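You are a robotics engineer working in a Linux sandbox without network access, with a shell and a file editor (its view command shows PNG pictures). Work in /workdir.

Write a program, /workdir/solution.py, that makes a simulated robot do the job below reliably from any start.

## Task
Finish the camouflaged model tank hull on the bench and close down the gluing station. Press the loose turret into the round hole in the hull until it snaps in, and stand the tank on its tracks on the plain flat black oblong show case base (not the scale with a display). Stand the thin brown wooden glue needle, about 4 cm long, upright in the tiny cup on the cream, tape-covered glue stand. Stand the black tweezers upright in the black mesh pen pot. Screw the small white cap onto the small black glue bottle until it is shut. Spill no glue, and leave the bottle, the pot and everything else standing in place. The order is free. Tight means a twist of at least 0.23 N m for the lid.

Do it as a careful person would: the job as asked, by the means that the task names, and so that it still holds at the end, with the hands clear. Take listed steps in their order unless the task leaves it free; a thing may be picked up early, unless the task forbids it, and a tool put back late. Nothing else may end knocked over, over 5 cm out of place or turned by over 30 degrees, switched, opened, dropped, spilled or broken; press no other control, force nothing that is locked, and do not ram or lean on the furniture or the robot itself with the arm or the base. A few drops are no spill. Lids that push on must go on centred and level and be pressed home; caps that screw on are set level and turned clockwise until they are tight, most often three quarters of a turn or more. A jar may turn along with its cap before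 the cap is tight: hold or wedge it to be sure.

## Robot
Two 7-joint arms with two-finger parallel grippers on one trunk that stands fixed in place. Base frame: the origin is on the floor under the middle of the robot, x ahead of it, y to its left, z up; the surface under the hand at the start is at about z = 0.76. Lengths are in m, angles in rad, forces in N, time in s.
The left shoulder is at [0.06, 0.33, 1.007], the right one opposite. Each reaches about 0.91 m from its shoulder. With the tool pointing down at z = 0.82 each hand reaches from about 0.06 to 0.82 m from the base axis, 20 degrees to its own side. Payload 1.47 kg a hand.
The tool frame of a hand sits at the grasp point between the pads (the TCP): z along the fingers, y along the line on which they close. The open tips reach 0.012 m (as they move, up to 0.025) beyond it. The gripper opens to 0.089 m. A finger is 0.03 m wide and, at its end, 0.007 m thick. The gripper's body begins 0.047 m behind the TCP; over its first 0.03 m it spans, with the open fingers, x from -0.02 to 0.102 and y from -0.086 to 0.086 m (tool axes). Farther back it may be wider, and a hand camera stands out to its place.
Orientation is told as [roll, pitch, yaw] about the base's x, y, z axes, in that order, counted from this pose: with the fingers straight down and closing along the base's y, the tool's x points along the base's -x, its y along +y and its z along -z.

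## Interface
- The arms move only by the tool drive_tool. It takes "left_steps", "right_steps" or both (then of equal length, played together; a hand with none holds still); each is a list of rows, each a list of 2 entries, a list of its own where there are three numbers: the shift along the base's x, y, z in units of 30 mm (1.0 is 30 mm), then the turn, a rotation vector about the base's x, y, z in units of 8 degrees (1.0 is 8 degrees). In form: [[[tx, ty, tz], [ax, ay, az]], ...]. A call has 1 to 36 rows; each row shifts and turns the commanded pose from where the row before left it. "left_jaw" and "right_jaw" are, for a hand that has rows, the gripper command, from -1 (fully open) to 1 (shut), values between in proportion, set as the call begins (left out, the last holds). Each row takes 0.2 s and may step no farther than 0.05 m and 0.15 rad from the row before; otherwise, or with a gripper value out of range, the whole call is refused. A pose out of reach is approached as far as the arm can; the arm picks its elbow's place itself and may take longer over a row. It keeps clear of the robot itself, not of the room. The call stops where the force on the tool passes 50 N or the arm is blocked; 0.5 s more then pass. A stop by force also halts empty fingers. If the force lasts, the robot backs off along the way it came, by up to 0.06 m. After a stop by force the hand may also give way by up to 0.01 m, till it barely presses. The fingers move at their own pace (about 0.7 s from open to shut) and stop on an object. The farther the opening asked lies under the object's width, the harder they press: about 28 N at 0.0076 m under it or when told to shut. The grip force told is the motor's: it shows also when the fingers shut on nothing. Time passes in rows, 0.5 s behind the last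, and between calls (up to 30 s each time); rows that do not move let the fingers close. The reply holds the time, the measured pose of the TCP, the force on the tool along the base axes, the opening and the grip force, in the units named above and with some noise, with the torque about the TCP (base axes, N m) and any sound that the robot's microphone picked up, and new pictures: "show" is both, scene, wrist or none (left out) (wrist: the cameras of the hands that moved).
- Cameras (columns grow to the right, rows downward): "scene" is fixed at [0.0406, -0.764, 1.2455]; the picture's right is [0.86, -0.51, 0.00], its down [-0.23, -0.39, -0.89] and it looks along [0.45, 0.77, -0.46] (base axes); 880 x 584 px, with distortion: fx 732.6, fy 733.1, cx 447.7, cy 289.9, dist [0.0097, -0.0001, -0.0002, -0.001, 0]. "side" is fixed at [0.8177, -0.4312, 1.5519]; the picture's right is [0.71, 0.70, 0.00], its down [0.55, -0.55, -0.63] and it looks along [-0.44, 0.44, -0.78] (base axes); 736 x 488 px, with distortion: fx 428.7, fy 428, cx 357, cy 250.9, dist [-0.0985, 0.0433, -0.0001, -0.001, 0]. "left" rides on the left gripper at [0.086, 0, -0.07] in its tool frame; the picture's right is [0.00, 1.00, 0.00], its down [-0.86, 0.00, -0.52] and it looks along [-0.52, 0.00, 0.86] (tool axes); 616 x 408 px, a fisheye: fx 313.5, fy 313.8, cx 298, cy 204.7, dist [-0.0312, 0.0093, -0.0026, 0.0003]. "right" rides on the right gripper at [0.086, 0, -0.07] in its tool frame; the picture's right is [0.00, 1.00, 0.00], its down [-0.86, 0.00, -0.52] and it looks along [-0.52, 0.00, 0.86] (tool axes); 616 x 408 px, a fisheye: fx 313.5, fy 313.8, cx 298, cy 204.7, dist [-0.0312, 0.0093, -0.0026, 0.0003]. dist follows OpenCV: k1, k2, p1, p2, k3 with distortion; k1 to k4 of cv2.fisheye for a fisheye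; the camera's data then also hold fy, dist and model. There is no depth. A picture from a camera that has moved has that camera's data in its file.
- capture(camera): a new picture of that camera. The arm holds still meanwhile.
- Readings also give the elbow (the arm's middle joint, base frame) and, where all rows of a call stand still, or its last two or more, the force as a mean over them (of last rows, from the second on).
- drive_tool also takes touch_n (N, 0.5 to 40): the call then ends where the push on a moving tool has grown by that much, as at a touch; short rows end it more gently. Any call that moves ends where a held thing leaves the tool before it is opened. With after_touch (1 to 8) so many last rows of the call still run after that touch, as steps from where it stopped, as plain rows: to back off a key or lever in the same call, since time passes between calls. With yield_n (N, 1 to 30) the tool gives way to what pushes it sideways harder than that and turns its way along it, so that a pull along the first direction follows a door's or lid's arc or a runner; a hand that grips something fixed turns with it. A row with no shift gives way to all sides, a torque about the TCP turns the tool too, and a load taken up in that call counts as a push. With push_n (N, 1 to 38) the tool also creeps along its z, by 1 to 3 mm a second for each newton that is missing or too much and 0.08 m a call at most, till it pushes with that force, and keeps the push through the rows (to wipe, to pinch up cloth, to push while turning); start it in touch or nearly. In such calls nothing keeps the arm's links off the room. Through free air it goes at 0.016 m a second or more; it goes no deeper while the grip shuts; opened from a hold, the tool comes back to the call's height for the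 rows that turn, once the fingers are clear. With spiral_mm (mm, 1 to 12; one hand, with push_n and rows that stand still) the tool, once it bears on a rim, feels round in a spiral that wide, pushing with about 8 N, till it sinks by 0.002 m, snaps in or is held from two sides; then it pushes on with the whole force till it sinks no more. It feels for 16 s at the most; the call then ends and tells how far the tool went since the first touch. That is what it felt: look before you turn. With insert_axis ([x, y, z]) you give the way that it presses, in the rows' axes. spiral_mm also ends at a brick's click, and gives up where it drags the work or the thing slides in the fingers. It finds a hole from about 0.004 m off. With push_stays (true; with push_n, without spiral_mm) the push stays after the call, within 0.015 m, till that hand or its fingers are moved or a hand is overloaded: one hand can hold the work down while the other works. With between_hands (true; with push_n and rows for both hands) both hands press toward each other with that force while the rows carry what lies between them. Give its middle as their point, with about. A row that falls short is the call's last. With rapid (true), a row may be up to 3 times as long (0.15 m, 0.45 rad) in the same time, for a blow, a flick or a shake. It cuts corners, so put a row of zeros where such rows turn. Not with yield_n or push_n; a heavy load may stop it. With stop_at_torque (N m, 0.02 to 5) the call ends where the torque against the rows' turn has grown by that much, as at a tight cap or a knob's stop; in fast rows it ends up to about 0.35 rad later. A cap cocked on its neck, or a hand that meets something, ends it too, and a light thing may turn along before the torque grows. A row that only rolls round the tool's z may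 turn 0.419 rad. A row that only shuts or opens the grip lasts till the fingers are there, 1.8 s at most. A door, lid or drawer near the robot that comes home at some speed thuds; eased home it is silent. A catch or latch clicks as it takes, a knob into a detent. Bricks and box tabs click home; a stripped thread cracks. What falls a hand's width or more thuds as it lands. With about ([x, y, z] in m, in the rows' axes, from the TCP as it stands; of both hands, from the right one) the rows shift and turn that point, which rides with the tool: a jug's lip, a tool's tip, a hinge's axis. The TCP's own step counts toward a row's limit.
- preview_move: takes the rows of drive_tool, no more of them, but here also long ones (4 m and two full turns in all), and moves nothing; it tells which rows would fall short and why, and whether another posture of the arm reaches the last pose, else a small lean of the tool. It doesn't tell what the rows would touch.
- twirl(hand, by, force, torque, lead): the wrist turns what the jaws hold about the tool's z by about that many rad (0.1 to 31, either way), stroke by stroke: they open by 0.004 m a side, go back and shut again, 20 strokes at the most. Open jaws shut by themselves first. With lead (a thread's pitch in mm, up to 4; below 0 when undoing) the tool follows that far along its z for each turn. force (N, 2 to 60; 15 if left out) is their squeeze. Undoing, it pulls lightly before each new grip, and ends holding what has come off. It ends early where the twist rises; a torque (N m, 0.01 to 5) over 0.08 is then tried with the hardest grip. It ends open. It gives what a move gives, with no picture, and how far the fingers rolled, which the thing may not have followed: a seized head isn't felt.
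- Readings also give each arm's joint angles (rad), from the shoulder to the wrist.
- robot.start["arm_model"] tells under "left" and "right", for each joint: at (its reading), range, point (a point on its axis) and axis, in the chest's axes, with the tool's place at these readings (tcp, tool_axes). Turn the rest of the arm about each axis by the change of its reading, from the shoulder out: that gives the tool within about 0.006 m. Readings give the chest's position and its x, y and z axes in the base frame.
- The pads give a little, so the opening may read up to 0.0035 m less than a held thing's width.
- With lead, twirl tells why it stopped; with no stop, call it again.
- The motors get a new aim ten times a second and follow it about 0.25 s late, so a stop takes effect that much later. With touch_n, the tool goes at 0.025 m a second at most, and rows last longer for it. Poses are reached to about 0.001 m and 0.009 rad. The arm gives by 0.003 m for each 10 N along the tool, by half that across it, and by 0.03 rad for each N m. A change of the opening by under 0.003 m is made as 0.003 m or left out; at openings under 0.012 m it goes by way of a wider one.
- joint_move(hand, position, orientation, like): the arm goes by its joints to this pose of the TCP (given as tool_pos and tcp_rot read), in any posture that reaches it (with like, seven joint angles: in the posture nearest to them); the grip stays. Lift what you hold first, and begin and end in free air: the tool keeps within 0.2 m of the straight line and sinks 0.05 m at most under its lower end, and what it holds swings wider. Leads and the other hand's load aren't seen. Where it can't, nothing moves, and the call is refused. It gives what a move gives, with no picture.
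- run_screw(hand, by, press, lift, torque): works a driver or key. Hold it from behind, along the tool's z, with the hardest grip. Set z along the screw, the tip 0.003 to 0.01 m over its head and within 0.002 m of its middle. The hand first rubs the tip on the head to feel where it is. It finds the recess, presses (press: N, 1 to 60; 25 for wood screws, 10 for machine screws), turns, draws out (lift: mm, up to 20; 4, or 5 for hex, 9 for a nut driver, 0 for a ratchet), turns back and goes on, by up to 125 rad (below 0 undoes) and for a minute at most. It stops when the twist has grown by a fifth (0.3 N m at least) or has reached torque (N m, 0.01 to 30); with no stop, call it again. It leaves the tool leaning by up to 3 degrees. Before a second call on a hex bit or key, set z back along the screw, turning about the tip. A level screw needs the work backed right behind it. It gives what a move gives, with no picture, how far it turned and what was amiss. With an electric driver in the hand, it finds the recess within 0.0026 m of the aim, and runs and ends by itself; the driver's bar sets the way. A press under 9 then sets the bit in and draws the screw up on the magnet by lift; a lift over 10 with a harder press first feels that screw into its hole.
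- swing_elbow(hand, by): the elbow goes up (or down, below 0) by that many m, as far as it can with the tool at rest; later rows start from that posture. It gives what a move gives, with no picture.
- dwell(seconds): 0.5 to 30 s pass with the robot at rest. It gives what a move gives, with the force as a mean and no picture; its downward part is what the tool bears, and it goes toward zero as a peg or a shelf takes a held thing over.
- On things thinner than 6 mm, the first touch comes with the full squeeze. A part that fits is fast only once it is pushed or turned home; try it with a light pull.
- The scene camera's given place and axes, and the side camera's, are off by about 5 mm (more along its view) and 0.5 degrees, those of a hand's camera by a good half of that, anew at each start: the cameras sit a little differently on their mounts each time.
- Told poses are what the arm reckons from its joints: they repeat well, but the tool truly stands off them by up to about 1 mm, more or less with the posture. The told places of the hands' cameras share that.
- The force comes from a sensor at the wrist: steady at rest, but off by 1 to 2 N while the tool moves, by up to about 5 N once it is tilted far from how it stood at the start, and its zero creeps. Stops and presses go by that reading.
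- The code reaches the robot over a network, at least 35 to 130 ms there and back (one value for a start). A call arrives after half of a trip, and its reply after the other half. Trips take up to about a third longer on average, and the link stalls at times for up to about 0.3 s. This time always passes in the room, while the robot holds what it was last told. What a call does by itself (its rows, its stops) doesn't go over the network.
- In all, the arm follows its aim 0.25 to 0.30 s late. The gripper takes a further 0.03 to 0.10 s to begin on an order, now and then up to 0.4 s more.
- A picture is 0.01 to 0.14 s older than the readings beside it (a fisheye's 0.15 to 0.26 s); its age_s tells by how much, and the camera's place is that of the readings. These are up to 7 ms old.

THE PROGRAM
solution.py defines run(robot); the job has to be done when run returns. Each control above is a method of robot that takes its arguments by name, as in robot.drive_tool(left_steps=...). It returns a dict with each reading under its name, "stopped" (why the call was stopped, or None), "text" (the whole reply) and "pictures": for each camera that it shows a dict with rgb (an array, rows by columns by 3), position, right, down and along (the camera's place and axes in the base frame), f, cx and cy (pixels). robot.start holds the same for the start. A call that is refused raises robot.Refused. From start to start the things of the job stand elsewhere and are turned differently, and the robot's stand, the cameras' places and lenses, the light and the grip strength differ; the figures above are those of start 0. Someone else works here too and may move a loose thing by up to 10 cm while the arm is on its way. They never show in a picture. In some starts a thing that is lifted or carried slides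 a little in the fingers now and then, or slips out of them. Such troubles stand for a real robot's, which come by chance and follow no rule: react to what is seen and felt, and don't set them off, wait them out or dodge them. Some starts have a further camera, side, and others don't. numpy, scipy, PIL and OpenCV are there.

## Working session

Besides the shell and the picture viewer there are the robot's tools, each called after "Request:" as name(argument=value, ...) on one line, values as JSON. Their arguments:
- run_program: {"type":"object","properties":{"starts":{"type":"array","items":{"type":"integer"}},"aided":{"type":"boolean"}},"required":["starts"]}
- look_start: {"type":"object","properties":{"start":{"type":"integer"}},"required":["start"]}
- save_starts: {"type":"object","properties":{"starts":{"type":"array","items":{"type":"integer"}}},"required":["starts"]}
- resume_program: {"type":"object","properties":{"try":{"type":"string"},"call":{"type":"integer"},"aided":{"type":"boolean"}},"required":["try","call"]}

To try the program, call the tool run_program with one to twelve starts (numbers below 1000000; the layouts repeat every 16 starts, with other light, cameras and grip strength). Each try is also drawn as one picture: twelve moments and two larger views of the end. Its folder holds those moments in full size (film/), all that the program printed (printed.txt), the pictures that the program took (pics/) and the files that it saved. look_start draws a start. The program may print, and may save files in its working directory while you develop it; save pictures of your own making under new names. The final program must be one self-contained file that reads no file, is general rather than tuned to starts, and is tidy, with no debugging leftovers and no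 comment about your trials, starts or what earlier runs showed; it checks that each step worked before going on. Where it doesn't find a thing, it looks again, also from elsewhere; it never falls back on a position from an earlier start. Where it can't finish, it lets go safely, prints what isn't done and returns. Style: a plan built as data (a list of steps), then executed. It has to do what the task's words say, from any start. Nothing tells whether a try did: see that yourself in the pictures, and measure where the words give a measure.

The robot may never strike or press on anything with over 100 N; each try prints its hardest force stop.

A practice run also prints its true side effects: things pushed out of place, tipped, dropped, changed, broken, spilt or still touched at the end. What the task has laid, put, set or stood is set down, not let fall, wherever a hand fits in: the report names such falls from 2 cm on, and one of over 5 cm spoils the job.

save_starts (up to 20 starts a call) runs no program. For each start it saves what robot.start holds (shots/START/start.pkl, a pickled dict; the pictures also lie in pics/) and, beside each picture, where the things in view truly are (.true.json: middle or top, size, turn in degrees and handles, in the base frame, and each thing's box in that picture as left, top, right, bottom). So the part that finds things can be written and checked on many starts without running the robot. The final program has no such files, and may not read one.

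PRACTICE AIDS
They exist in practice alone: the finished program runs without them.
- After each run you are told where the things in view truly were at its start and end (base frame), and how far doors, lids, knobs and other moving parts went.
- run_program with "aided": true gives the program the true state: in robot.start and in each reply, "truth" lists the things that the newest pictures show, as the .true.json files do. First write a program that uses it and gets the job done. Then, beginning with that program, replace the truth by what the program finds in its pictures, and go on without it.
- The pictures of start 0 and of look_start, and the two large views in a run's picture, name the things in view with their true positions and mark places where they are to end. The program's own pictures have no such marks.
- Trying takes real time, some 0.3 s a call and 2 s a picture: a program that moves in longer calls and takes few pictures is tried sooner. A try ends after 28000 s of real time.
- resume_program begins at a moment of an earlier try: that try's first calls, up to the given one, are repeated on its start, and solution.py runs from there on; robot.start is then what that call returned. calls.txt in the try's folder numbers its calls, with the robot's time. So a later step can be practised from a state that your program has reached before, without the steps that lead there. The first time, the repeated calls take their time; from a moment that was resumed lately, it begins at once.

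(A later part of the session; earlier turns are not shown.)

View /workdir/view/a.png

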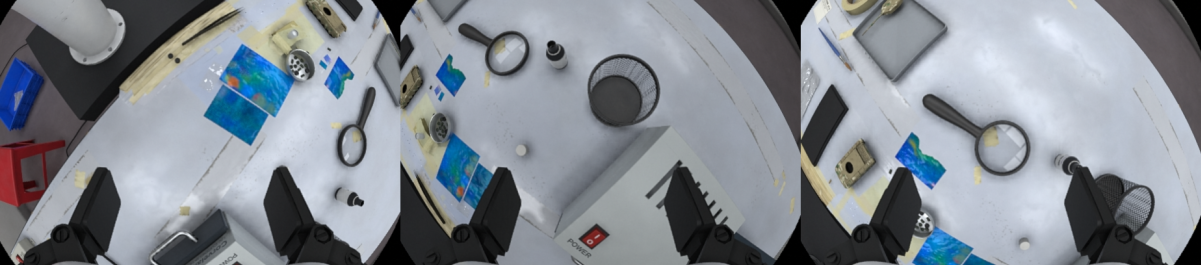

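```bash
cd /workdir && ls && wc -l src/*.py dev/*.py tools/*.py && cat src/a_head.py src/d_things.py
```

```text
__pycache__
dev
pics
runs
shots
solution.py
src
start0
tools
view
   105 src/a_head.py
   172 src/b_arm.py
   324 src/c_hand.py
   271 src/d2_eyes.py
    44 src/d_things.py
   150 src/e_bench.py
   323 src/f_job.py
    33 dev/aid.py
    41 dev/base.py
    57 dev/cam.py
    30 dev/e1.py
    16 dev/e10.py
    18 dev/e11.py
    40 dev/e12.py
    23 dev/e13.py
    14 dev/e14.py
    15 dev/e15.py
    23 dev/e16.py
    12 dev/e17.py
    54 dev/e18.py
    51 dev/e19.py
    25 dev/e2.py
     8 dev/e20.py
    28 dev/e21.py
    26 dev/e22.py
    19 dev/e3.py
    18 dev/e4.py
     9 dev/e5.py
    19 dev/e6.py
    15 dev/e7.py
    14 dev/e8.py
    40 dev/e9.py
    54 dev/eyes_aided.py
    59 dev/kin.py
   229 dev/old_c_hand.py
     1 dev/p.py
     8 dev/resume_base.py
    37 dev/trace.py
    34 dev/why.py
    12 tools/at.py
    40 tools/ba.py
    13 tools/cands.py
    18 tools/crops.py
    14 tools/cues.py
    24 tools/dbg.py
    34 tools/evc.py
    19 tools/evs.py
    40 tools/fake.py
    33 tools/fake2.py
    20 tools/fk0.py
    18 tools/grip.py
     4 tools/lib.py
    11 tools/mont.py
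    14 tools/moved.py
     4 tools/pk.py
    53 tools/pv.py
    13 tools/summ.py
     8 tools/zoom.py
  2851 total
"""Finish the model tank and close down the gluing station.

A tool pose is the array (x, y, z, heading, tilt).  The jaws always close along a level line.  The
heading is the compass direction of the hand's camera side; the tilt is 0 with the fingers straight
down and grows as the camera side rises.  Lengths are in m, angles in rad.
"""
import math
import warnings
from dataclasses import dataclass, replace
from functools import lru_cache

import cv2
import numpy as np
from scipy import ndimage
from scipy.optimize import least_squares
from scipy.spatial.transform import Rotation

BENCH = 0.76            # height of the bench top
CLUTTER = 0.779         # only the fingers go below this height
AIRY = 1.0              # height at which an arm may change its posture
WIDE_OPEN = 0.0888
DEG = math.pi / 180
UP = np.array([0.0, 0.0, 1.0])


class Setback(Exception):
    """A step did not work; the message says how that showed."""


# ------------------------------------------------------------------------------------- geometry

def norm(v, **kw):
    return np.linalg.norm(v, axis=-1, **kw)


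def wrap(angle):
    return (angle + math.pi) % math.tau - math.pi


def compass(angle):
    """Level unit vector(s) at the angle from the base's x."""
    angle = np.asarray(angle, float)
    return np.stack([np.cos(angle), np.sin(angle), 0 * angle], -1)


def bearing(v):
    return math.atan2(v[1], v[0])


def circle(count):
    return np.arange(count) * math.tau / count


def level(p, z):
    return np.array([p[0], p[1], z])


def turn(axis, angle):
    """Rotation matrices about the coordinate axis with this index."""
    angle = np.asarray(angle, float)
    i, j = (axis + 1) % 3, (axis + 2) % 3
    m = np.zeros(angle.shape + (3, 3))
    m[..., axis, axis] = 1
    m[..., i, i] = m[..., j, j] = np.cos(angle)
    m[..., j, i] = np.sin(angle)
    m[..., i, j] = -m[..., j, i]
    return m


def tool_axes(pose):
    return turn(2, pose[..., 3]) @ turn(1, -pose[..., 4]) * [1, -1, -1]


def pose_for(point, heading, tilt=0.0, spot=(0.0, 0.0, 0.0)):
    """The pose that brings a spot, given in tool axes, to the point."""
    pose = np.array([*point, heading, tilt], float)
    pose[:3] -= tool_axes(pose) @ spot
    return pose


def moved(pose, shift):
    return pose + np.r_[shift, 0, 0]


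def raised(pose, height):
    return moved(pose, UP * max(height - pose[2], 0))


def between(keys, count):
    """The keys (next to last axis) joined by straight lines of so many steps each."""
    keys = np.asarray(keys, float)
    share = np.arange(1, count + 1)[:, None] / count
    legs = keys[..., :-1, None, :] + share * np.diff(keys, axis=-2)[..., None, :]
    return np.concatenate([keys[..., :1, :], legs.reshape(*keys.shape[:-2], -1, keys.shape[-1])], -2)


def oblong(length, width, start=None):
    """Corners of a rectangle along x, centred unless its start is given."""
    x = -length / 2 if start is None else start
    return np.array([[x, -width / 2], [x + length, -width / 2], [x + length, width / 2], [x, width / 2]])


def disc(radius, count=24):
    return radius * compass(circle(count))[:, :2]


# ------------------------------------------------------------------------------------ the things

@dataclass
class Thing:
    """Where a thing is: the foot of its axis, and the direction in which it points."""
    place: np.ndarray
    angle: float = 0.0

    def point(self, along, up=0.0):
        return self.place + along * compass(self.angle) + up * UP

    def spread(self, points):
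        """Points given in the thing's own axes, in the base frame."""
        n = points.shape[-1]
        return points @ turn(2, self.angle)[:n, :n].T + self.place[:n]

    def like(self, other, pose):
        """The pose that stands to this thing as the given one does to the other."""
        swing = wrap(self.angle - other.angle)
        return np.r_[self.place + turn(2, swing) @ (pose[:3] - other.place), pose[3] + swing, pose[4]]


BOTTLE_TOP, CUP_DEPTH, POT_TOP, POT_FLOOR, DECK, CASE_TOP = 0.073, 0.019, 0.098, 0.004, 0.022, 0.012
HULL = oblong(0.104, 0.05, -0.0555)         # about the hole, which lies a little toward the front
TURRET = [oblong(0.046, 0.034, -0.026), oblong(0.08, 0.004, 0)]

# Outlines and heights of the room that each thing takes up.
BLOCKS = {
    "cap": [(disc(0.009), 0.016)],
    "bottle": [(disc(0.014), 0.079)],
    "turret": [(outline, 0.018) for outline in TURRET],
    "hull": [(HULL, DECK)],
    "tank": [(HULL, DECK), (oblong(0.052, 0.034), 0.034), (oblong(0.16, 0.004), 0.034)],
    "case": [(oblong(0.17, 0.08), CASE_TOP)],
    "tweezers": [],
    "pot": [(disc(0.041), POT_TOP)],
    "filled pot": [(disc(0.052), 0.147)],
    "needle": [],
    "cup": [(disc(0.007), CUP_DEPTH)],
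    "filled cup": [(disc(0.018), 0.037)],
    "stand": [(oblong(0.079, 0.04), 0.025)],
    "curing box": [(oblong(0.19, 0.19), 0.111), (oblong(0.04, 0.09, 0.095), 0.055)],
}
```

```bash
cd /workdir && cat src/d2_eyes.py
```

```text
# ---------------------------------------------------------------------------------------- sight

EYE = np.array([0.0861, 0.0, -0.0695])      # place and axes of a hand's camera in tool axes
EYE_AXES = np.array([[0, 1, 0], [-0.857, 0, -0.516], [-0.516, 0, 0.857]]).T
FAINT = 0.15                                # a score that isn't worth a second look
TINTS = np.float32([[0.5, 0.5, -1], [1, -1, 0]]).T      # from red, green and blue to yellowness and redness
LIGHT, YELLOW, RED, STREAK = range(4)       # the channels of a view, all on a logarithmic scale


def mirrored(points):
    return np.vstack([points, np.multiply(points, [1, -1, 1])])


def fisheye(lens, rays):
    """The pixels at which rays, given in the camera's axes, show."""
    aside = np.maximum(norm(rays[..., :2]), 1e-9)
    angle = np.arctan2(aside, rays[..., 2])
    radius = angle * np.polyval([*lens["dist"][::-1], 1], angle ** 2)
    return rays[..., :2] * (radius / aside)[..., None] * [lens["f"], lens["fy"]] + [lens["cx"], lens["cy"]]


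def log_colours(picture):
    return np.log(cv2.GaussianBlur(picture["rgb"].astype(np.float32), None, 0.6) + 12)


def values_at(image, pixels):
    return ndimage.map_coordinates(image, [pixels[..., 1], pixels[..., 0]], order=1, mode="nearest")


def corrected(place, axes, error):
    return place + axes @ error[:3], axes @ Rotation.from_rotvec(error[3:]).as_matrix()


class Mount:
    """How a hand's camera truly sits, judged by where the open fingers show in pictures of different places."""

    EDGES = mirrored(np.vstack([np.linspace((0.015, 0.0464, 0.012), (0.015, 0.05, 0.012), 4),
                                np.linspace((0.011, 0.0443, 0.0124), (-0.012, 0.0443, 0.0124), 8),
                                np.linspace((-0.015, 0.0443, 0.008), (-0.015, 0.0443, -0.021), 8),
                                np.linspace((0.015, 0.0516, 0.01), (0.015, 0.0516, 0.001), 5)]))
    PADS = mirrored(np.linspace((0, 0.0444, 0.005), (0, 0.0444, -0.02), 10))
    FINGER = np.array([(x, y, z) for x in (-0.016, 0.016) for y, z in ((0.0435, 0.0135), (0.053, 0.0135), (0.0435, -0.04), (0.06, -0.04))])
    KNUCKLES = np.array([(0.012, y, z) for y, z in ((0.05, -0.02), (0.09, -0.02), (0.11, -0.06), (0.05, -0.06))])
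    BODY_ROW = 360                          # the gripper's body fills the picture from this row on

    def __init__(self, pictures):
        self.lens = pictures[0]
        brightest = np.max([picture["rgb"].max(2) for picture in pictures], 0).astype(np.float32)
        halfway = (np.percentile(values_at(brightest, self.pixels(self.PADS, np.zeros(6))), 25) + np.median(brightest)) / 2
        dark = cv2.resize(brightest, None, fx=3, fy=3, interpolation=cv2.INTER_CUBIC) < halfway
        outside = (ndimage.distance_transform_edt(~dark) - ndimage.distance_transform_edt(dark)) / 3

        def misfit(error):
            return values_at(outside, 3 * self.pixels(self.EDGES, error) + 1)

        shifts = np.mgrid[-6:7, -6:7, -4:5, :1, :1, :1].reshape(6, -1).T * [0.0015, 0.0015, 0.003, 0, 0, 0]
        rough = min(shifts, key=lambda error: np.minimum(abs(misfit(error)), 4).sum())
        self.error = least_squares(lambda error: np.r_[misfit(error) / 0.5, error / 0.004], rough,
                                   x_scale=0.001, loss="soft_l1").x
        self.neutral = np.median([log_colours(picture)[:self.BODY_ROW] @ TINTS for picture in pictures], (0, 1, 2))
        self.hidden = np.zeros(brightest.shape, np.uint8)
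        self.hidden[self.BODY_ROW:] = 1
        for part in (self.FINGER, self.KNUCKLES):
            for corners in np.split(self.pixels(mirrored(part), self.error), 2):
                cv2.fillConvexPoly(self.hidden, cv2.convexHull(np.round(corners).astype(np.int32)), 1)

    def pixels(self, points, error):
        place, axes = corrected(EYE, EYE_AXES, error)
        return fisheye(self.lens, (points - place) @ axes)


class View:
    """A picture redrawn as a plain camera in the same place would see it, looking straight down.

    Places on the bench are complex numbers here: x + iy.
    """

    FOCUS, HALF = 320, 330                  # in pixels

    def __init__(self, picture, mount):
        told = Rotation.from_matrix(np.transpose([picture["right"], picture["down"], picture["along"]])).as_matrix()
        place, axes = corrected(np.array(picture["position"]), told, mount.error)
        self.spot, self.height = complex(*place[:2]), place[2]
        y, x = np.mgrid[-self.HALF:self.HALF + 1, -self.HALF:self.HALF + 1] / self.FOCUS
        pixels = fisheye(picture, np.stack([x, y, -np.ones_like(x)], -1) @ axes).astype(np.float32)
        colours = log_colours(picture)
        tints = np.maximum(colours @ TINTS - mount.neutral, -0.08)      # blue and green count as plain grey
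        green = colours[..., 1].copy()
        channels = colours.max(2), *cv2.split(tints), abs(green - cv2.GaussianBlur(green, None, 1.5))
        self.channels = [cv2.remap(np.where(mount.hidden, np.nan, channel), pixels, None, cv2.INTER_LINEAR, borderValue=np.nan)
                         for channel in channels]

    def sample(self, channel, points, spots, angles, foot):
        """The channel at a thing's points (columns) for each of its poses (rows); nan where they don't show."""
        scale = (self.FOCUS / (self.height - foot - points[:, 2])).astype(np.float32)
        offsets = np.exp(1j * angles[:, None]).astype(np.complex64) * (points[:, 0] + 1j * points[:, 1]).astype(np.complex64)
        pixels = ((spots - self.spot)[:, None].astype(np.complex64) + offsets) * scale + self.HALF * (1 + 1j)
        pixels = pixels.view(np.float32).reshape(len(spots), -1, 2)
        return np.vstack([cv2.remap(self.channels[channel], pixels[first:first + 30000], None, cv2.INTER_LINEAR, borderValue=np.nan)
                          for first in range(0, len(spots), 30000)])


@dataclass
class Cue:
    """Points of a thing that differ in a channel from their partners round it: fully so by `full`, not at all by `none`.

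    Of several sets of partners the most telling counts, since the thing itself may hide some.  Without
    partners, the points' own level counts.
    """
    channel: int
    points: np.ndarray
    partners: list
    full: float
    none: float = 0.0

    def strength(self, view, *poses):
        own = view.sample(self.channel, self.points, *poses)
        others = [view.sample(self.channel, partners, *poses) for partners in self.partners] or [0]
        shares = [(own - other - self.none) / (self.full - self.none) for other in others]
        share = np.clip(np.fmax.reduce(shares), -1, 1)
        shown = np.isfinite(share)
        count = shown.sum(1)
        return np.where(count >= 0.55 * shown.shape[1], np.nansum(share, 1) / np.maximum(count, 1), np.nan)


@dataclass
class Sighting:
    score: float
    spot: complex
    angle: float


@dataclass
class Look:
    """What a thing looks like from above.  Its first cue is the same however the thing is turned."""
    cues: list
    turns: int = 1                          # how many directions have to be tried
    step: float = 0.002                     # and how closely spaced the places
    foot: float = BENCH
    reversible: bool = False

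    def scores(self, view, spots, angles, least=-1.0):
        """From 0 to 1 for each pose, nan where too little of the thing would show; exact only from least on."""
        scores = np.ones(len(spots))
        for cue in self.cues[::-1]:
            live = scores > least
            if live.any():
                scores[live] *= np.maximum(cue.strength(view, spots[live], angles[live], self.foot), 0)
        return scores

    def settled(self, view, spot, angle):
        """The middle of the poses that fit best close to the given one; None if they don't show."""
        turning = (self.turns > 1) * 4
        x, y, turned = np.mgrid[-7:8, -7:8, -turning:turning + 1].reshape(3, -1)
        for fineness in (0.3, 0.2):
            spots = spot + (x + 1j * y) * self.step * fineness
            angles = angle + turned * math.tau / self.turns * fineness
            scores = self.scores(view, spots, angles)
            if np.isnan(scores).mean() > 0.5:
                return None
            best = np.nanmax(scores)
            weights = np.exp((np.nan_to_num(scores) - best) / 0.03)
            spot, angle = np.average(spots, weights=weights), np.average(angles, weights=weights)
        return Sighting(float(best), spot, float(angle))

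    def sightings(self, view, middle, radius, count):
        """The places within the radius of the middle where the view looks most like the thing."""
        x, y = np.mgrid[-radius:radius:self.step, -radius:radius:self.step].reshape(2, -1)
        spots = middle + (x + 1j * y)[np.hypot(x, y) < radius]
        spots = spots[(spots.real > 0.14) & (abs(spots.imag) < 0.55)]
        rough = np.nan_to_num(self.cues[0].strength(view, spots, np.zeros(1), self.foot))
        spots = spots[np.argsort(-rough)[:np.clip((rough > 0.4).sum(), 1, 2000)]]
        spots, angles = np.repeat(spots, self.turns), np.tile(circle(self.turns), len(spots))
        scores, found = np.nan_to_num(self.scores(view, spots, angles, FAINT)), []
        while len(found) < count and scores.max() > FAINT:
            best = scores.argmax()
            found.append(self.settled(view, spots[best], angles[best]))
            scores[(abs(spots - spots[best]) < 4 * self.step) & (np.cos(angles - angles[best]) > 0)] = 0
        return sorted(filter(None, found), key=lambda sighting: -sighting.score)


# The points of the looks are written in mm.

def dots(*points):
    return np.array(points) / 1000


def ring(radius, z, count=16):
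    return (radius * compass(circle(count)) + z * UP) / 1000


def frame(back, front, half, z):
    """Points along the four sides of an oblong."""
    sides = np.linspace((back, half, z), (front, half, z), 10)[1:-1]
    return mirrored(np.vstack([sides, [(x, share * half, z) for x in (back, front) for share in (0.2, 0.6)]])) / 1000


def strip(xs, ys, z):
    """Points on both sides of the x axis."""
    return mirrored(np.transpose(np.broadcast_arrays(xs, ys, z))) / 1000


BLADES = np.array([-68, -60, -52, -42, -30, -18, -6, 6, 18, 30, 42, 51]), np.array([0, 0, 0, 0.4, 1.2, 2, 2.7, 3.2, 3.5, 3.5, 3.3, 3])
TURRET_SIDES = np.array([-25, -25, -20, -13, -1, 5, 10, 14]), np.array([3, 9, 14.7, 16, 16, 15.5, 12, 7.5])
TURRET_NORMALS = np.array([-1, -1, -0.25, 0, 0, 0.1, 0.72, 0.72]), np.array([0, 0, 0.97, 1, 1, 1, 0.7, 0.7])
SLOTS = np.array([(x, y, 105) for x in (-122, -107, -92) for y in np.arange(8, 90, 19)]) / 1000
HULL_CUES = [Cue(YELLOW, frame(-50, 42, 21.5, 22), [frame(-55, 47.5, 26, 22), frame(-58, 51, 28, 0)], 0.12),
             Cue(LIGHT, strip([-46, -46, -41, -41], [6, 12, 6, 12], 22), [strip(-33, [6, 12, 6, 12], 22)], -0.12, 0.2)]
RIM_CUE = Cue(LIGHT, np.tile(ring(38, 97, 12), (2, 1)), [np.vstack([ring(33, 97, 12), ring(43, 97, 12)])], -0.4)
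LOOKS = {
    "cap": Look([Cue(LIGHT, ring(7, 16), [ring(10.5, 16), ring(11, 0)], 0.16),
                 Cue(YELLOW, ring(6, 16), [ring(13, 16), ring(13, 0)], 0.04, -0.03),
                 Cue(LIGHT, ring(13, 0), [ring(3, 16)], -0.6, -0.9),
                 Cue(LIGHT, ring(18, 0), [ring(11, 16), ring(11, 0)], 0.05, -0.1),
                 Cue(STREAK, ring(3, 16), [ring(8.6, 16)], -0.01, 0.01)]),
    "bottle": Look([Cue(LIGHT, ring(11.8, 46), [ring(15.5, 44)], -0.5),
                    Cue(LIGHT, ring(3, 73), [ring(16, 44)], -1.0),
                    Cue(LIGHT, ring(9, 57), [ring(11.8, 47)], 0.3, -0.2)]),
    "capped bottle": Look([Cue(LIGHT, ring(3, 78), [ring(12.3, 44)], 0.6),
                           Cue(LIGHT, ring(7.5, 78), [ring(12.3, 44)], 0.6),
                           Cue(LIGHT, ring(12.3, 44), [ring(16, 44)], -0.4)], step=0.001),
    "turret": Look([Cue(YELLOW, ring(9, 14), [ring(31, 14)], 0.12),
                    Cue(YELLOW, strip(*np.subtract(TURRET_SIDES, np.multiply(TURRET_NORMALS, 1.8)), 14),
                        [strip(*np.add(TURRET_SIDES, np.multiply(TURRET_NORMALS, 2)), z) for z in (14, 5)], 0.2),
                    Cue(YELLOW, strip(np.arange(28, 73, 11), 0, 12), [strip(np.arange(28, 73, 11), 4.5, 12)], 0.1, -0.02)],
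                   turns=120, foot=BENCH + 0.004),
    "hull": Look([Cue(LIGHT, ring(8.8, 22), [ring(12, 22)], -0.7), Cue(LIGHT, ring(9.7, 22), [ring(11, 22)], -1.0, 1.5),
                  *HULL_CUES], turns=48),
    "tank": Look([Cue(YELLOW, ring(15, 25), [ring(62, 10)], 0.15), *HULL_CUES,
                  Cue(LIGHT, strip([-12, -8, -4, 0, 4], 3, 28), [strip(-30, [6, 8, 10, 12, 14], 22)], -0.3, -0.5)], turns=48, step=0.003),
    "case": Look([Cue(LIGHT, ring(25, 12), [ring(95, 0)], -0.4, 0.3),
                  Cue(LIGHT, frame(-77, 77, 34.5, 12), [frame(-83, 83, 40.5, z) for z in (12, 0)], -0.5),
                  Cue(STREAK, frame(-60, 60, 22, 12), [], 0.04, 0.08)], turns=72, step=0.003, reversible=True),
    "tweezers": Look([Cue(LIGHT, ring(1.5, 4), [ring(10, 4)], -0.2),
                      Cue(LIGHT, strip(BLADES[0], 10, 4), [strip(BLADES[0], -10, 4)], -0.15, -0.4),
                      Cue(LIGHT, strip(BLADES[0][7:], BLADES[1][7:], 4), [strip(BLADES[0][7:], 0, 4)], -0.2, 0.5),
                      Cue(LIGHT, strip([-67, -67], 0, 4), [strip([-73, -78], 0, 4)], -0.4, 0.8),
                      Cue(LIGHT, strip([51, 51], 3, 4), [strip([58, 63], 3, 4)], -0.3, 0.6),
                      Cue(LIGHT, strip(*BLADES, 4), [strip(BLADES[0], BLADES[1] + 5, 4)], -0.5)], turns=180),
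    "pot": Look([RIM_CUE, Cue(LIGHT, ring(28, 4), [ring(46, 0)], -0.4)]),
    "filled pot": Look([RIM_CUE, Cue(LIGHT, strip([43, 45, 47], 0, 97), [strip([43, 45, 47], 5, 97)], -0.3)], turns=180),
    "needle": Look([Cue(YELLOW, ring(0.5, 2), [ring(9, 0)], 0.2),
                    Cue(STREAK, strip([-22, -16, -12, 34, 40, 46], 1, 1), [], 0.04, 0.08),
                    Cue(STREAK, strip(np.arange(10, 27, 2), 0, 1), [strip(np.arange(10, 27, 2), 3, 1)], 0.02, -0.03),
                    Cue(RED, strip([-4, 0, 4], 0.3, 2), [strip([-4, 0, 4], 4, 2)], 0.07),
                    Cue(YELLOW, strip([-4, 4], 0, 2), [strip([-8.5, 8.5], 0, 2)], 0.25, -0.1),
                    Cue(YELLOW, strip([-5, -3, 0, 3, 5], 0.3, 2), [strip([-5, -3, 0, 3, 5], 3.5, 2)], 0.22)],
                   turns=72, step=0.0015),
    "cup": Look([Cue(YELLOW, ring(4.8, 19), [ring(8.5, 19), ring(9, 0)], -0.12),
                 Cue(YELLOW, ring(11, 0), [], 0.12, 0.0),
                 Cue(LIGHT, ring(3, 15), [ring(10, 0)], 0, -0.3)], foot=BENCH + 0.019),
    "filled cup": Look([Cue(RED, ring(0.5, 28), [ring(5.5, 28)], 0.06), Cue(YELLOW, ring(0.5, 28), [ring(5.5, 28)], 0.12)],
                       step=0.001, foot=BENCH + 0.019),
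    "curing box": Look([Cue(RED, ring(4, 108), [ring(24, 105)], 0.4),
                        Cue(LIGHT, SLOTS, [SLOTS + [0, 0.0095, 0]], -0.4)], turns=180, step=0.003),
}


def ranked(look, views):
    """Sightings of a thing, the best first, each judged by all views that show its place."""
    candidates, judged = [], []
    for view in views:
        candidates += look.sightings(view, view.spot, 0.3, 3)
    for candidate in sorted(candidates, key=lambda sighting: -sighting.score):
        if all(abs(candidate.spot - other.spot) > 0.006 or math.cos(candidate.angle - other.angle) < 0 for other in judged):
            seen = [(look.settled(view, candidate.spot, candidate.angle), abs(candidate.spot - view.spot))
                    for view in views if abs(candidate.spot - view.spot) < 0.32]
            scores, weights = zip((candidate.score, 1), *((sighting.score, (0.1 + aside) ** -2) for sighting, aside in seen if sighting))
            judged.append(replace(candidate, score=np.average(scores, weights=weights)))
    return sorted(judged, key=lambda sighting: -sighting.score)
```

```bash
cd /workdir && cat src/e_bench.py src/f_job.py
```

```text
# ------------------------------------------------------------------------------------- the bench

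LOOK_TILT = 31 * DEG                        # the hand's camera then looks straight down
EYE = (0.086, 0.0, -0.07)                   # its place in tool axes
UNKNOWN = 0.93                              # what hasn't been looked at counts as filled up to here
BEYOND = [(oblong(1.2, 0.4) + [0.5, y], UNKNOWN) for y in (-0.72, 0.72)] + [(oblong(0.3, 1.8) + [1.0, 0], UNKNOWN)]


def overhead(point, heading, height=0.17):
    """The pose in which the hand's camera looks straight down at the point."""
    return pose_for(point + UP * height, heading, LOOK_TILT, EYE)


class Bench:
    """The two hands, and what they have seen on the bench."""

    def __init__(self, robot):
        readings = dict(robot.start)
        self.hands = [Hand(robot, side, readings) for side in ("left", "right")]
        self.hands[0].other, self.hands[1].other = self.hands[::-1]
        self.eyes = Eyes(robot)
        self.things = {}
        self.tried = []                         # the last poses of the ways taken in this attempt
        self.mishaps = []                       # those of attempts that went wrong

    def room(self, *without):
        if not self.things:
            return Room([(oblong(1.0, 1.8, 0.15), UNKNOWN)])
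        return Room(BEYOND + [(thing.spread(outline), thing.place[2] + height)
                              for name, thing in self.things.items() if name not in without
                              for outline, height in BLOCKS[name]])

    def plan(self, ways, *touching, then=None):
        """Routes to the ways, the best first; ways on which something went wrong count as worse."""
        def troubles(pose):
            return sum(norm(pose[:3] - other[:3]) < 0.02 and abs(tool_axes(pose) - tool_axes(other)).max() < 0.07
                       for other in self.mishaps)

        ways = [replace(way, cost=way.cost + 2 * troubles(way.poses[-1])) for way in ways]
        return plan_routes(self.room(), self.room(*touching), ways, then)

    def reach(self, ways, *touching, then=None):
        """Bring a hand to the first pose of the best of the ways, and return that way."""
        for route in self.plan(ways, *touching, then=then)[:20]:
            self.tried.append(route.way.poses[-1])
            if route.way.hand.travel(self.room(), route):
                return route.way
            self.tried.pop()
        raise Setback("the arm has no free way")

    def park(self, hand):
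        """Take the hand aside, with its elbow outward, and open it."""
        def elbow_inward(route):
            return 25 * max(0.39 - abs(hand.chain.forward(route.trail[-1])[2][1]), 0)

        if norm(hand.place - hand.rest) > 0.1:
            self.reach([Way(hand, [pose_for(hand.rest, heading, LOOK_TILT)], hand.gap) for heading in circle(8)],
                       then=elbow_inward)
        if hand.gap < WIDE_OPEN - 0.003:
            hand.set_gap(WIDE_OPEN)

    def view_from_above(self, hands, point, height=0.17, headings=circle(8)):
        """A picture straight down on the point, and the hand that took it."""
        way = self.reach([Way(hand, [overhead(point, heading, height)], WIDE_OPEN)
                          for hand in hands for heading in headings])
        return self.eyes.view(way.hand), way.hand

    def survey(self, names, shift=0.0):
        """Look over the whole bench for the things with these names."""
        views = []
        for hand in self.hands:
            self.park(hand.other)
            side = np.sign(hand.rest[1])
            for x, y in ((0.33, 0.33), (0.58, 0.33), (0.58, 0.1), (0.33, 0.1)):
                views.append(self.view_from_above([hand], np.array([x + shift, side * y + shift, BENCH]), 0.32)[0])
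        self.park(self.hands[-1])
        self.things.update(self.eyes.search(views, names, self.things))

    def search(self, name):
        """Find a thing that isn't where it was: first round there, then anywhere."""
        lost = self.things.pop(name, None)
        if lost:
            view, hand = self.view_from_above(self.hands, level(lost.place, BENCH), 0.3)
            self.park(hand)
            self.things.update(self.eyes.search([view], [name], self.things))
        for shift in (0.0, 0.05):
            if name not in self.things:
                self.survey([name], shift)
        if name not in self.things:
            raise Setback(f"the {name} is nowhere to be seen")

    def where(self, name):
        if name not in self.things:
            self.search(name)
        return self.things[name]

    def approach(self, name, ways_to, *touching, then=None):
        """Bring a hand to the first pose of a way to the thing, and fit the way to what it sees from there."""
        for _ in range(4):
            thing = self.where(name)
            way = self.reach(ways_to(thing), name, *touching, then=then)
            seen = self.eyes.locate(self.eyes.view(way.hand), name, thing)
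            if seen:
                self.things[name] = seen
                if norm(seen.place - thing.place) < 0.008 and abs(wrap(seen.angle - thing.angle)) < 0.15:
                    return replace(way, poses=[seen.like(thing, pose) for pose in way.poses])
            self.park(way.hand)
            if not seen:
                self.search(name)
        raise Setback(f"the {name} could not be made out")

    def inspect(self, name, hand):
        """Have the hand take a close look at the thing."""
        self.approach(name, lambda thing: [Way(hand, [overhead(thing.place, heading)], WIDE_OPEN)
                                           for heading in circle(8)])
        return self.things[name]

    def confirm(self, name):
        """Check by sight, from another side if need be, that the thing is there as expected."""
        expected = self.things[name]
        for _ in range(3):
            view, hand = self.view_from_above(self.hands, expected.place)
            seen = self.eyes.locate(view, name, expected)
            if seen and norm(seen.place - expected.place) < 0.012:
                return
            self.mishaps.append(self.tried[-1])
            self.park(hand)
        del self.things[name]
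        raise Setback(f"no {name} is to be seen")

    def stand_clear(self):
        """Put down what is held where it was taken, let go, and take both hands away."""
        for hand in sorted(self.hands, key=lambda hand: -hand.place[2]):
            if hand.hold and hand.gap > hand.hold.width / 2:
                try:
                    self.put_back(hand)
                except Setback as setback:
                    print(f"could not put the {hand.hold.name} back: {setback}")
            hand.hold = None
            if hand.place[2] < AIRY and hand.gap < WIDE_OPEN - 0.003:
                hand.set_gap(min(hand.gap + 0.01, WIDE_OPEN))
                hand.go(moved(hand.pose, UP * 0.07))
            self.park(hand)

    def put_back(self, hand):
        pose = hand.hold.pose
        self.reach([Way(hand, [moved(pose, UP * 0.02), moved(pose, UP * 0.008)], hand.gap)])
        hand.touch(moved(pose, -UP * 0.004), 2.5)
        self.things[hand.hold.name] = hand.hold.thing

# ------------------------------------------------------------------------- taking and carrying

TIP = 0.0252                                # from the TCP to the ends of the nearly shut fingers


@dataclass
class Grip:
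    """How a thing is taken.  The lowest corner of the fingertips goes to the point (along, up) of the thing."""
    along: float
    up: float
    slants: list                            # (heading from the thing's direction, tilt, cost)
    gap: float
    width: float                            # the opening when it is held
    bite: float                             # how far the fingers press on after they have met the bench
    balls: list                             # (x, y, z, radius) round the thing, in its own axes


UPRIGHT = [(0, 0, 0), (math.pi, 0, 0)]
GRIPS = {
    "cap": Grip(0, 0.004, [(heading, 0, 0) for heading in circle(12)], 0.033, 0.0172, None, [(0, 0, 0.009, 0.01)]),
    "turret": Grip(0, 0.0075, UPRIGHT, 0.042, 0.0335, None,
                   [(x, 0, 0.011, 0.011) for x in (-0.014, 0, 0.012)] + [(x, 0, 0.012, 0.005) for x in (0.04, 0.06, 0.075)]),
    "tank": Grip(0, DECK + 0.002, UPRIGHT, 0.046, 0.0335, None,
                 [(x, y, 0.011, 0.012) for x in (-0.045, -0.015, 0.015, 0.042) for y in (-0.015, 0.015)]),
    "tweezers": Grip(-0.056, 0, [(0, tilt * DEG, 0) for tilt in (50, 38, 25, 12, 0)]
                     + [(math.pi, -tilt * DEG, 0) for tilt in (25, 12, 0)],
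                     0.02, 0.0028, -0.0005, [(x, 0, 0.0045, 0.005) for x in np.linspace(-0.066, 0.066, 9)]),
    "needle": Grip(-0.0105, 0, [(0, 63 * DEG, 0), (0, 57 * DEG, 2.5), (0, 49 * DEG, 5)],
                   0.0135, 0.0035, 0.003, [(x, 0, 0.002, 0.002) for x in (-0.015, 0, 0.016)]),
}


class Hold:
    """A thing in a hand, which took it at the pose."""

    def __init__(self, name, thing, pose):
        self.name, self.thing, self.pose, self.width = name, thing, pose, GRIPS[name].width
        balls = np.array(GRIPS[name].balls, float)
        self.balls = np.c_[self.in_tool(thing.spread(balls[:, :3])), balls[:, 3]]

    def in_tool(self, points):
        return (points - self.pose[:3]) @ tool_axes(self.pose)

    def standing(self, point, angle):
        """The pose in which the thing's foot is at the point, turned to the angle."""
        return Thing(point, angle).like(self.thing, self.pose)

    def on_end(self, along, up, point, heading, lean=0.0):
        """The pose in which the thing stands on its point (along, up), its top leaning back from the heading."""
        side = np.sign(math.cos(self.pose[3] - self.thing.angle))
        tilt = self.pose[4] - side * math.pi / 2 + lean
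        return pose_for(point, heading, tilt, self.in_tool(self.thing.point(along, up)))


def pinching(point, heading, tilt):
    """The pose that brings the lowest corner of the fingertips to the point."""
    return pose_for(point, heading, tilt, (-0.0148 * np.sign(tilt), 0, TIP))


def grip_ways(name, thing, hands):
    grip, ways = GRIPS[name], []
    for turned, tilt, cost in grip.slants:
        pose = pinching(thing.point(grip.along, grip.up), thing.angle + turned, tilt)
        poses = [overhead(thing.place, pose[3]), moved(pose, UP * 0.035), pose]
        ways += [Way(hand, poses, grip.gap, cost) for hand in hands]
    return ways


def take(bench, name, way):
    """From the way's first pose, go down to the thing and shut the fingers on it."""
    hand, grip, (_, above, pose) = way.hand, GRIPS[name], way.poses
    hand.set_gap(way.gap)
    hand.go(above)
    hand.touch(pose if grip.bite is None else moved(pose, -UP * 0.004), 2.5)
    if hand.place[2] > pose[2] + (0.0045 if grip.bite is None else 0.0025):
        raise Setback(f"the hand met something on its way down to the {name}")
    if grip.bite:
        hand.line(moved(hand.pose, -UP * grip.bite))
    hand.set_gap(0)
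    if abs(hand.gap - grip.width) > min(0.003, grip.width / 2):
        raise Setback(f"the fingers shut to {hand.gap:.4f} m, which is not the {name}")
    hand.hold = Hold(name, bench.things.pop(name), hand.pose)


def carry(bench, name, target, placings):
    """Take the thing to the first pose of one of the placings at the target, and return that way."""
    def onward(route):
        hand, pose = route.way.hand, route.way.poses[-1]
        hold, room = Hold(name, bench.things[name], pose), bench.room(name)
        ways = placings(hand, hold, bench.things[target])
        ways = feasible(bench.room(name, target), cleared(room, ways, hold.width, hold.balls))
        return min((route.cost for route in hand.direct_routes(room, ways, pose, route.trail[-1], hold.width, hold.balls)),
                   default=20.0)

    bench.where(target)
    hand = bench.plan(grip_ways(name, bench.where(name), bench.hands), name, then=onward)[0].way.hand
    bench.inspect(target, hand)
    take(bench, name, bench.approach(name, lambda thing: grip_ways(name, thing, [hand]), then=onward))
    return bench.reach(placings(hand, hand.hold, bench.things[target]), target)


def release(hand, gap):
    hand.hold = None
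    hand.set_gap(gap)
    hand.go(moved(hand.pose, UP * 0.05))
    hand.set_gap(WIDE_OPEN)


def peck(hand, pose, play, count, seated):
    """Come down from the pose, then from where the hole is likeliest to be, till the load is found to be seated."""
    spots = np.mgrid[-4:4.1:0.25, -4:4.1:0.25, :1].reshape(3, -1).T * play
    chance = np.exp(-norm(spots) / play)
    near = norm(spots[:, None] - spots) < play
    for _ in range(count):
        start = moved(pose, spots[(near @ chance).argmax()])
        hand.go(raised(hand.pose, start[2]), start)
        if not hand.touch(moved(start, -UP * 0.024)):
            raise Setback(f"there was nothing under the {hand.hold.name}")
        if seated():
            return
        chance[norm((pose[:3] + spots - hand.place)[:, :2]) < play] *= 0.2
    raise Setback(f"the {hand.hold.name} would not go in")


# ------------------------------------------------------------------------------------- the steps

def set_cap(bench):
    """Set the cap on the bottle's neck and turn it onto the thread."""
    stroke = 195 * DEG

    def placings(hand, hold, bottle):
        poses = [hold.standing(bottle.point(0, BOTTLE_TOP + 0.004), angle) for angle in circle(12)]
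        return [Way(hand, [moved(pose, UP * 0.016), pose, pose - [0, 0, 0.012, stroke, 0]], hold.width) for pose in poses]

    way = carry(bench, "cap", "bottle", placings)
    hand, rim = way.hand, way.poses[1][2] - 0.004
    peck(hand, way.poses[1], 0.001, 30, lambda: hand.place[2] < rim - 0.005)
    hand.press([[0, 0, 0, 0, 0, -stroke / 24]] * 24, 18)
    bench.things["bottle"] = Thing(level(hand.place, BENCH))
    release(hand, 0.033)


def twist(hand, axis):
    """The moment on the hand about the upright line through the point."""
    return hand.read("moment")[2] + np.cross(hand.place - axis, hand.read("wrist_force"))[2]


def tighten_cap(bench):
    """One hand holds the bottle low down while the other turns the cap, stroke by stroke, till it is tight."""
    stroke = 0.7

    def nip(bottle, up, heading, tilt):
        return pinching(bottle.point(0, up) + compass(heading) * 0.004 * np.sign(tilt), heading, tilt)

    def holdings(bottle):
        poses = [nip(bottle, 0.018, heading, tilt * DEG) for heading in circle(24) for tilt in (65, 58)]
        return [Way(hand, [overhead(bottle.place, pose[3], 0.22), moved(pose, UP * 0.07), pose], 0.04)
                for hand in bench.hands for pose in poses]

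    def turnings(bottle, hands):
        ways = []
        for heading in circle(24):
            for tilt in np.array([-45, -35, -28, 42, 52, 62]) * DEG:
                first, last = (nip(bottle, 0.058, heading + side * stroke / 2, tilt) for side in (1, -1))
                ways += [Way(hand, [moved(first, -tool_axes(first)[:, 2] * 0.05), first, last], 0.028) for hand in hands]
        return ways

    def partner_cost(route):
        costs, balls = partners[route.way.hand.other]
        holder = route.way.hand.balls(route.trail[-1], 0.027)
        return (costs + crowding(balls, holder).max(-1)).min() if len(costs) else math.inf

    partners = {}
    for hand in bench.hands:
        routes = hand.joint_routes(bench.room(), feasible(bench.room("bottle"), turnings(bench.where("bottle"), [hand])))
        partners[hand] = (np.array([route.cost for route in routes]),
                          np.array([hand.balls(route.trail[::4], 0.028) for route in routes]))
    way = bench.approach("bottle", holdings, then=partner_cost)
    holder, hand, bottle = way.hand, way.hand.other, bench.things["bottle"]
    holder.set_gap(way.gap)
    holder.go(way.poses[1], moved(way.poses[2], UP * 0.025))
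    if holder.touch(way.poses[2], 4) and holder.place[2] > way.poses[2][2] + 0.003:
        raise Setback("the hand met something on its way down to the bottle")
    holder.set_gap(0)
    if abs(holder.gap - 0.0265) > 0.003:
        raise Setback("the hand did not get hold of the bottle")
    hand.set_gap(0.028)
    back, first, _ = bench.reach(turnings(bottle, [hand]), "bottle").poses
    axis = bottle.point(0, 0.068)
    hand.go(first)
    for _ in range(14):
        hand.set_gap(0)
        if abs(hand.gap - GRIPS["cap"].width) > 0.002:
            tight = False
            hand.set_gap(0.028)
            break
        slack = twist(hand, axis)
        stopped = hand.drive([[0, 0, 0, 0, 0, -stroke / 20]] * 20, about=(axis - hand.place).tolist(),
                             stop_at_torque=0.3)["stopped"]
        if stopped:
            hand.drive([[0, 0, 0, 0, 0, -0.012]] * 3 + [[0] * 6] * 2, about=(axis - hand.place).tolist())
        tight = twist(hand, axis) - slack > 0.27
        print("   twist", round(twist(hand, axis) - slack, 3), bool(stopped))
        hand.set_gap(0.028)
        hand.go(first)
        if tight:
            break
    hand.go(back)
    bench.park(hand)
    if not tight:
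        raise Setback("the cap did not get tight", "set the cap on the bottle")
    release(holder, 0.04)


def press_turret(bench):
    """Set the turret's peg into the hole and press till it snaps in."""
    def placings(hand, hold, hull):
        poses = [hold.standing(hull.point(0, DECK + 0.006), hull.angle + turned) for turned in (0, math.pi)]
        return [Way(hand, [moved(pose, UP * 0.008), pose], hold.width, cost) for pose, cost in zip(poses, (0, 1))]

    def snapped():
        return hand.place[2] < deck - 0.003 and any("snap" in hand.press(np.zeros((12, 6)), 36) for _ in range(3))

    way = carry(bench, "turret", "hull", placings)
    hand, deck = way.hand, way.poses[1][2] - 0.0065
    peck(hand, way.poses[1], 0.0012, 25, snapped)
    bench.things["tank"] = Thing(level(hand.place, bench.things["hull"].place[2]), bench.things.pop("hull").angle)
    release(hand, 0.046)


def stand_tank(bench):
    """Lift the tank by its turret and set it down in the middle of the show case base."""
    def placings(hand, hold, case):
        poses = [hold.standing(case.point(0, CASE_TOP), case.angle + turned) for turned in (0, math.pi)]
        return [Way(hand, [moved(pose, UP * 0.012), pose], hold.width) for pose in poses]

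    way = carry(bench, "tank", "case", placings)
    hand, pose = way.hand, way.poses[1]
    if not hand.touch(moved(pose, -UP * 0.005)):
        raise Setback("the tank did not come to stand on the base")
    bench.things["tank"] = Thing(level(pose, BENCH + CASE_TOP), hand.hold.thing.angle + pose[3] - hand.hold.pose[3])
    release(hand, 0.046)


def stand_tweezers(bench):
    """Lower the tweezers, tips first, to the floor of the pot, and let them lean on its rim."""
    def placings(hand, hold, pot):
        return [Way(hand, [hold.on_end(0.07, 0.0045, pot.point(0, up) - compass(heading) * aside * np.sign(lean), heading, lean)
                           for aside, up in ((0, POT_TOP + 0.02), (0.011, POT_FLOOR))], 0.02)
                for heading in circle(12) for lean in (12 * DEG, -12 * DEG)]

    way = carry(bench, "tweezers", "pot", placings)
    hand, (above, pose) = way.hand, way.poses
    hand.go(pose + (above - pose) * 0.9, step=0.01)
    if not hand.touch(moved(pose, -UP * 0.01), 2) or hand.place[2] > pose[2] + 0.012:
        raise Setback("the tweezers did not come to the floor of the pot")
    bench.things["filled pot"] = bench.things["pot"]
    release(hand, 0.02)


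def stand_needle(bench):
    """Lower the needle, pin first, into the cup till it is just off the floor."""
    def placings(hand, hold, cup):
        return [Way(hand, [hold.on_end(0.0175, 0.001, cup.point(0, up), heading) for up in (CUP_DEPTH + 0.015, 0.002)], 0.0135)
                for heading in circle(24)]

    way = carry(bench, "needle", "cup", placings)
    hand = way.hand
    hand.go(way.poses[1], step=0.008)
    bench.things["filled cup"] = bench.things["cup"]
    release(hand, 0.0135)


@dataclass
class Step:
    name: str
    do: callable
    needs: str = None                       # the step that has to be done first
    leaves: str = None                      # what is to be seen afterwards


PLAN = [
    Step("set the cap on the bottle", set_cap),
    Step("screw the cap tight", tighten_cap, needs="set the cap on the bottle"),
    Step("stand the tweezers in the pen pot", stand_tweezers, leaves="filled pot"),
    Step("stand the needle in the glue cup", stand_needle, leaves="filled cup"),
    Step("press the turret into the hull", press_turret),
    Step("stand the tank on the show case base", stand_tank, needs="press the turret into the hull", leaves="tank"),
]


def attempt(bench, step, done):
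    """Try the step once, keep the set of steps that are done up to date, and take the hands away."""
    bench.tried.clear()
    try:
        step.do(bench)
        if step.leaves:
            bench.confirm(step.leaves)
        done.add(step.name)
        print(f"done: {step.name}")
    except Setback as setback:
        print(f"setback, {step.name}: {setback.args[0]}")
        done.difference_update(setback.args[1:])
        bench.mishaps += bench.tried
    try:
        bench.stand_clear()
    except Setback as setback:
        print(f"setback on standing clear: {setback}")


def run(robot):
    bench = Bench(robot)
    bench.survey(["curing box", "bottle", "pot", "case", "hull", "stand", "cup", "turret", "cap", "tweezers", "needle"])
    done = set()
    for _ in range(2):
        for step in PLAN:
            for _ in range(2):
                if step.name not in done and (not step.needs or step.needs in done):
                    attempt(bench, step, done)
    for step in PLAN:
        if step.name not in done:
            print(f"not done: {step.name}")
```

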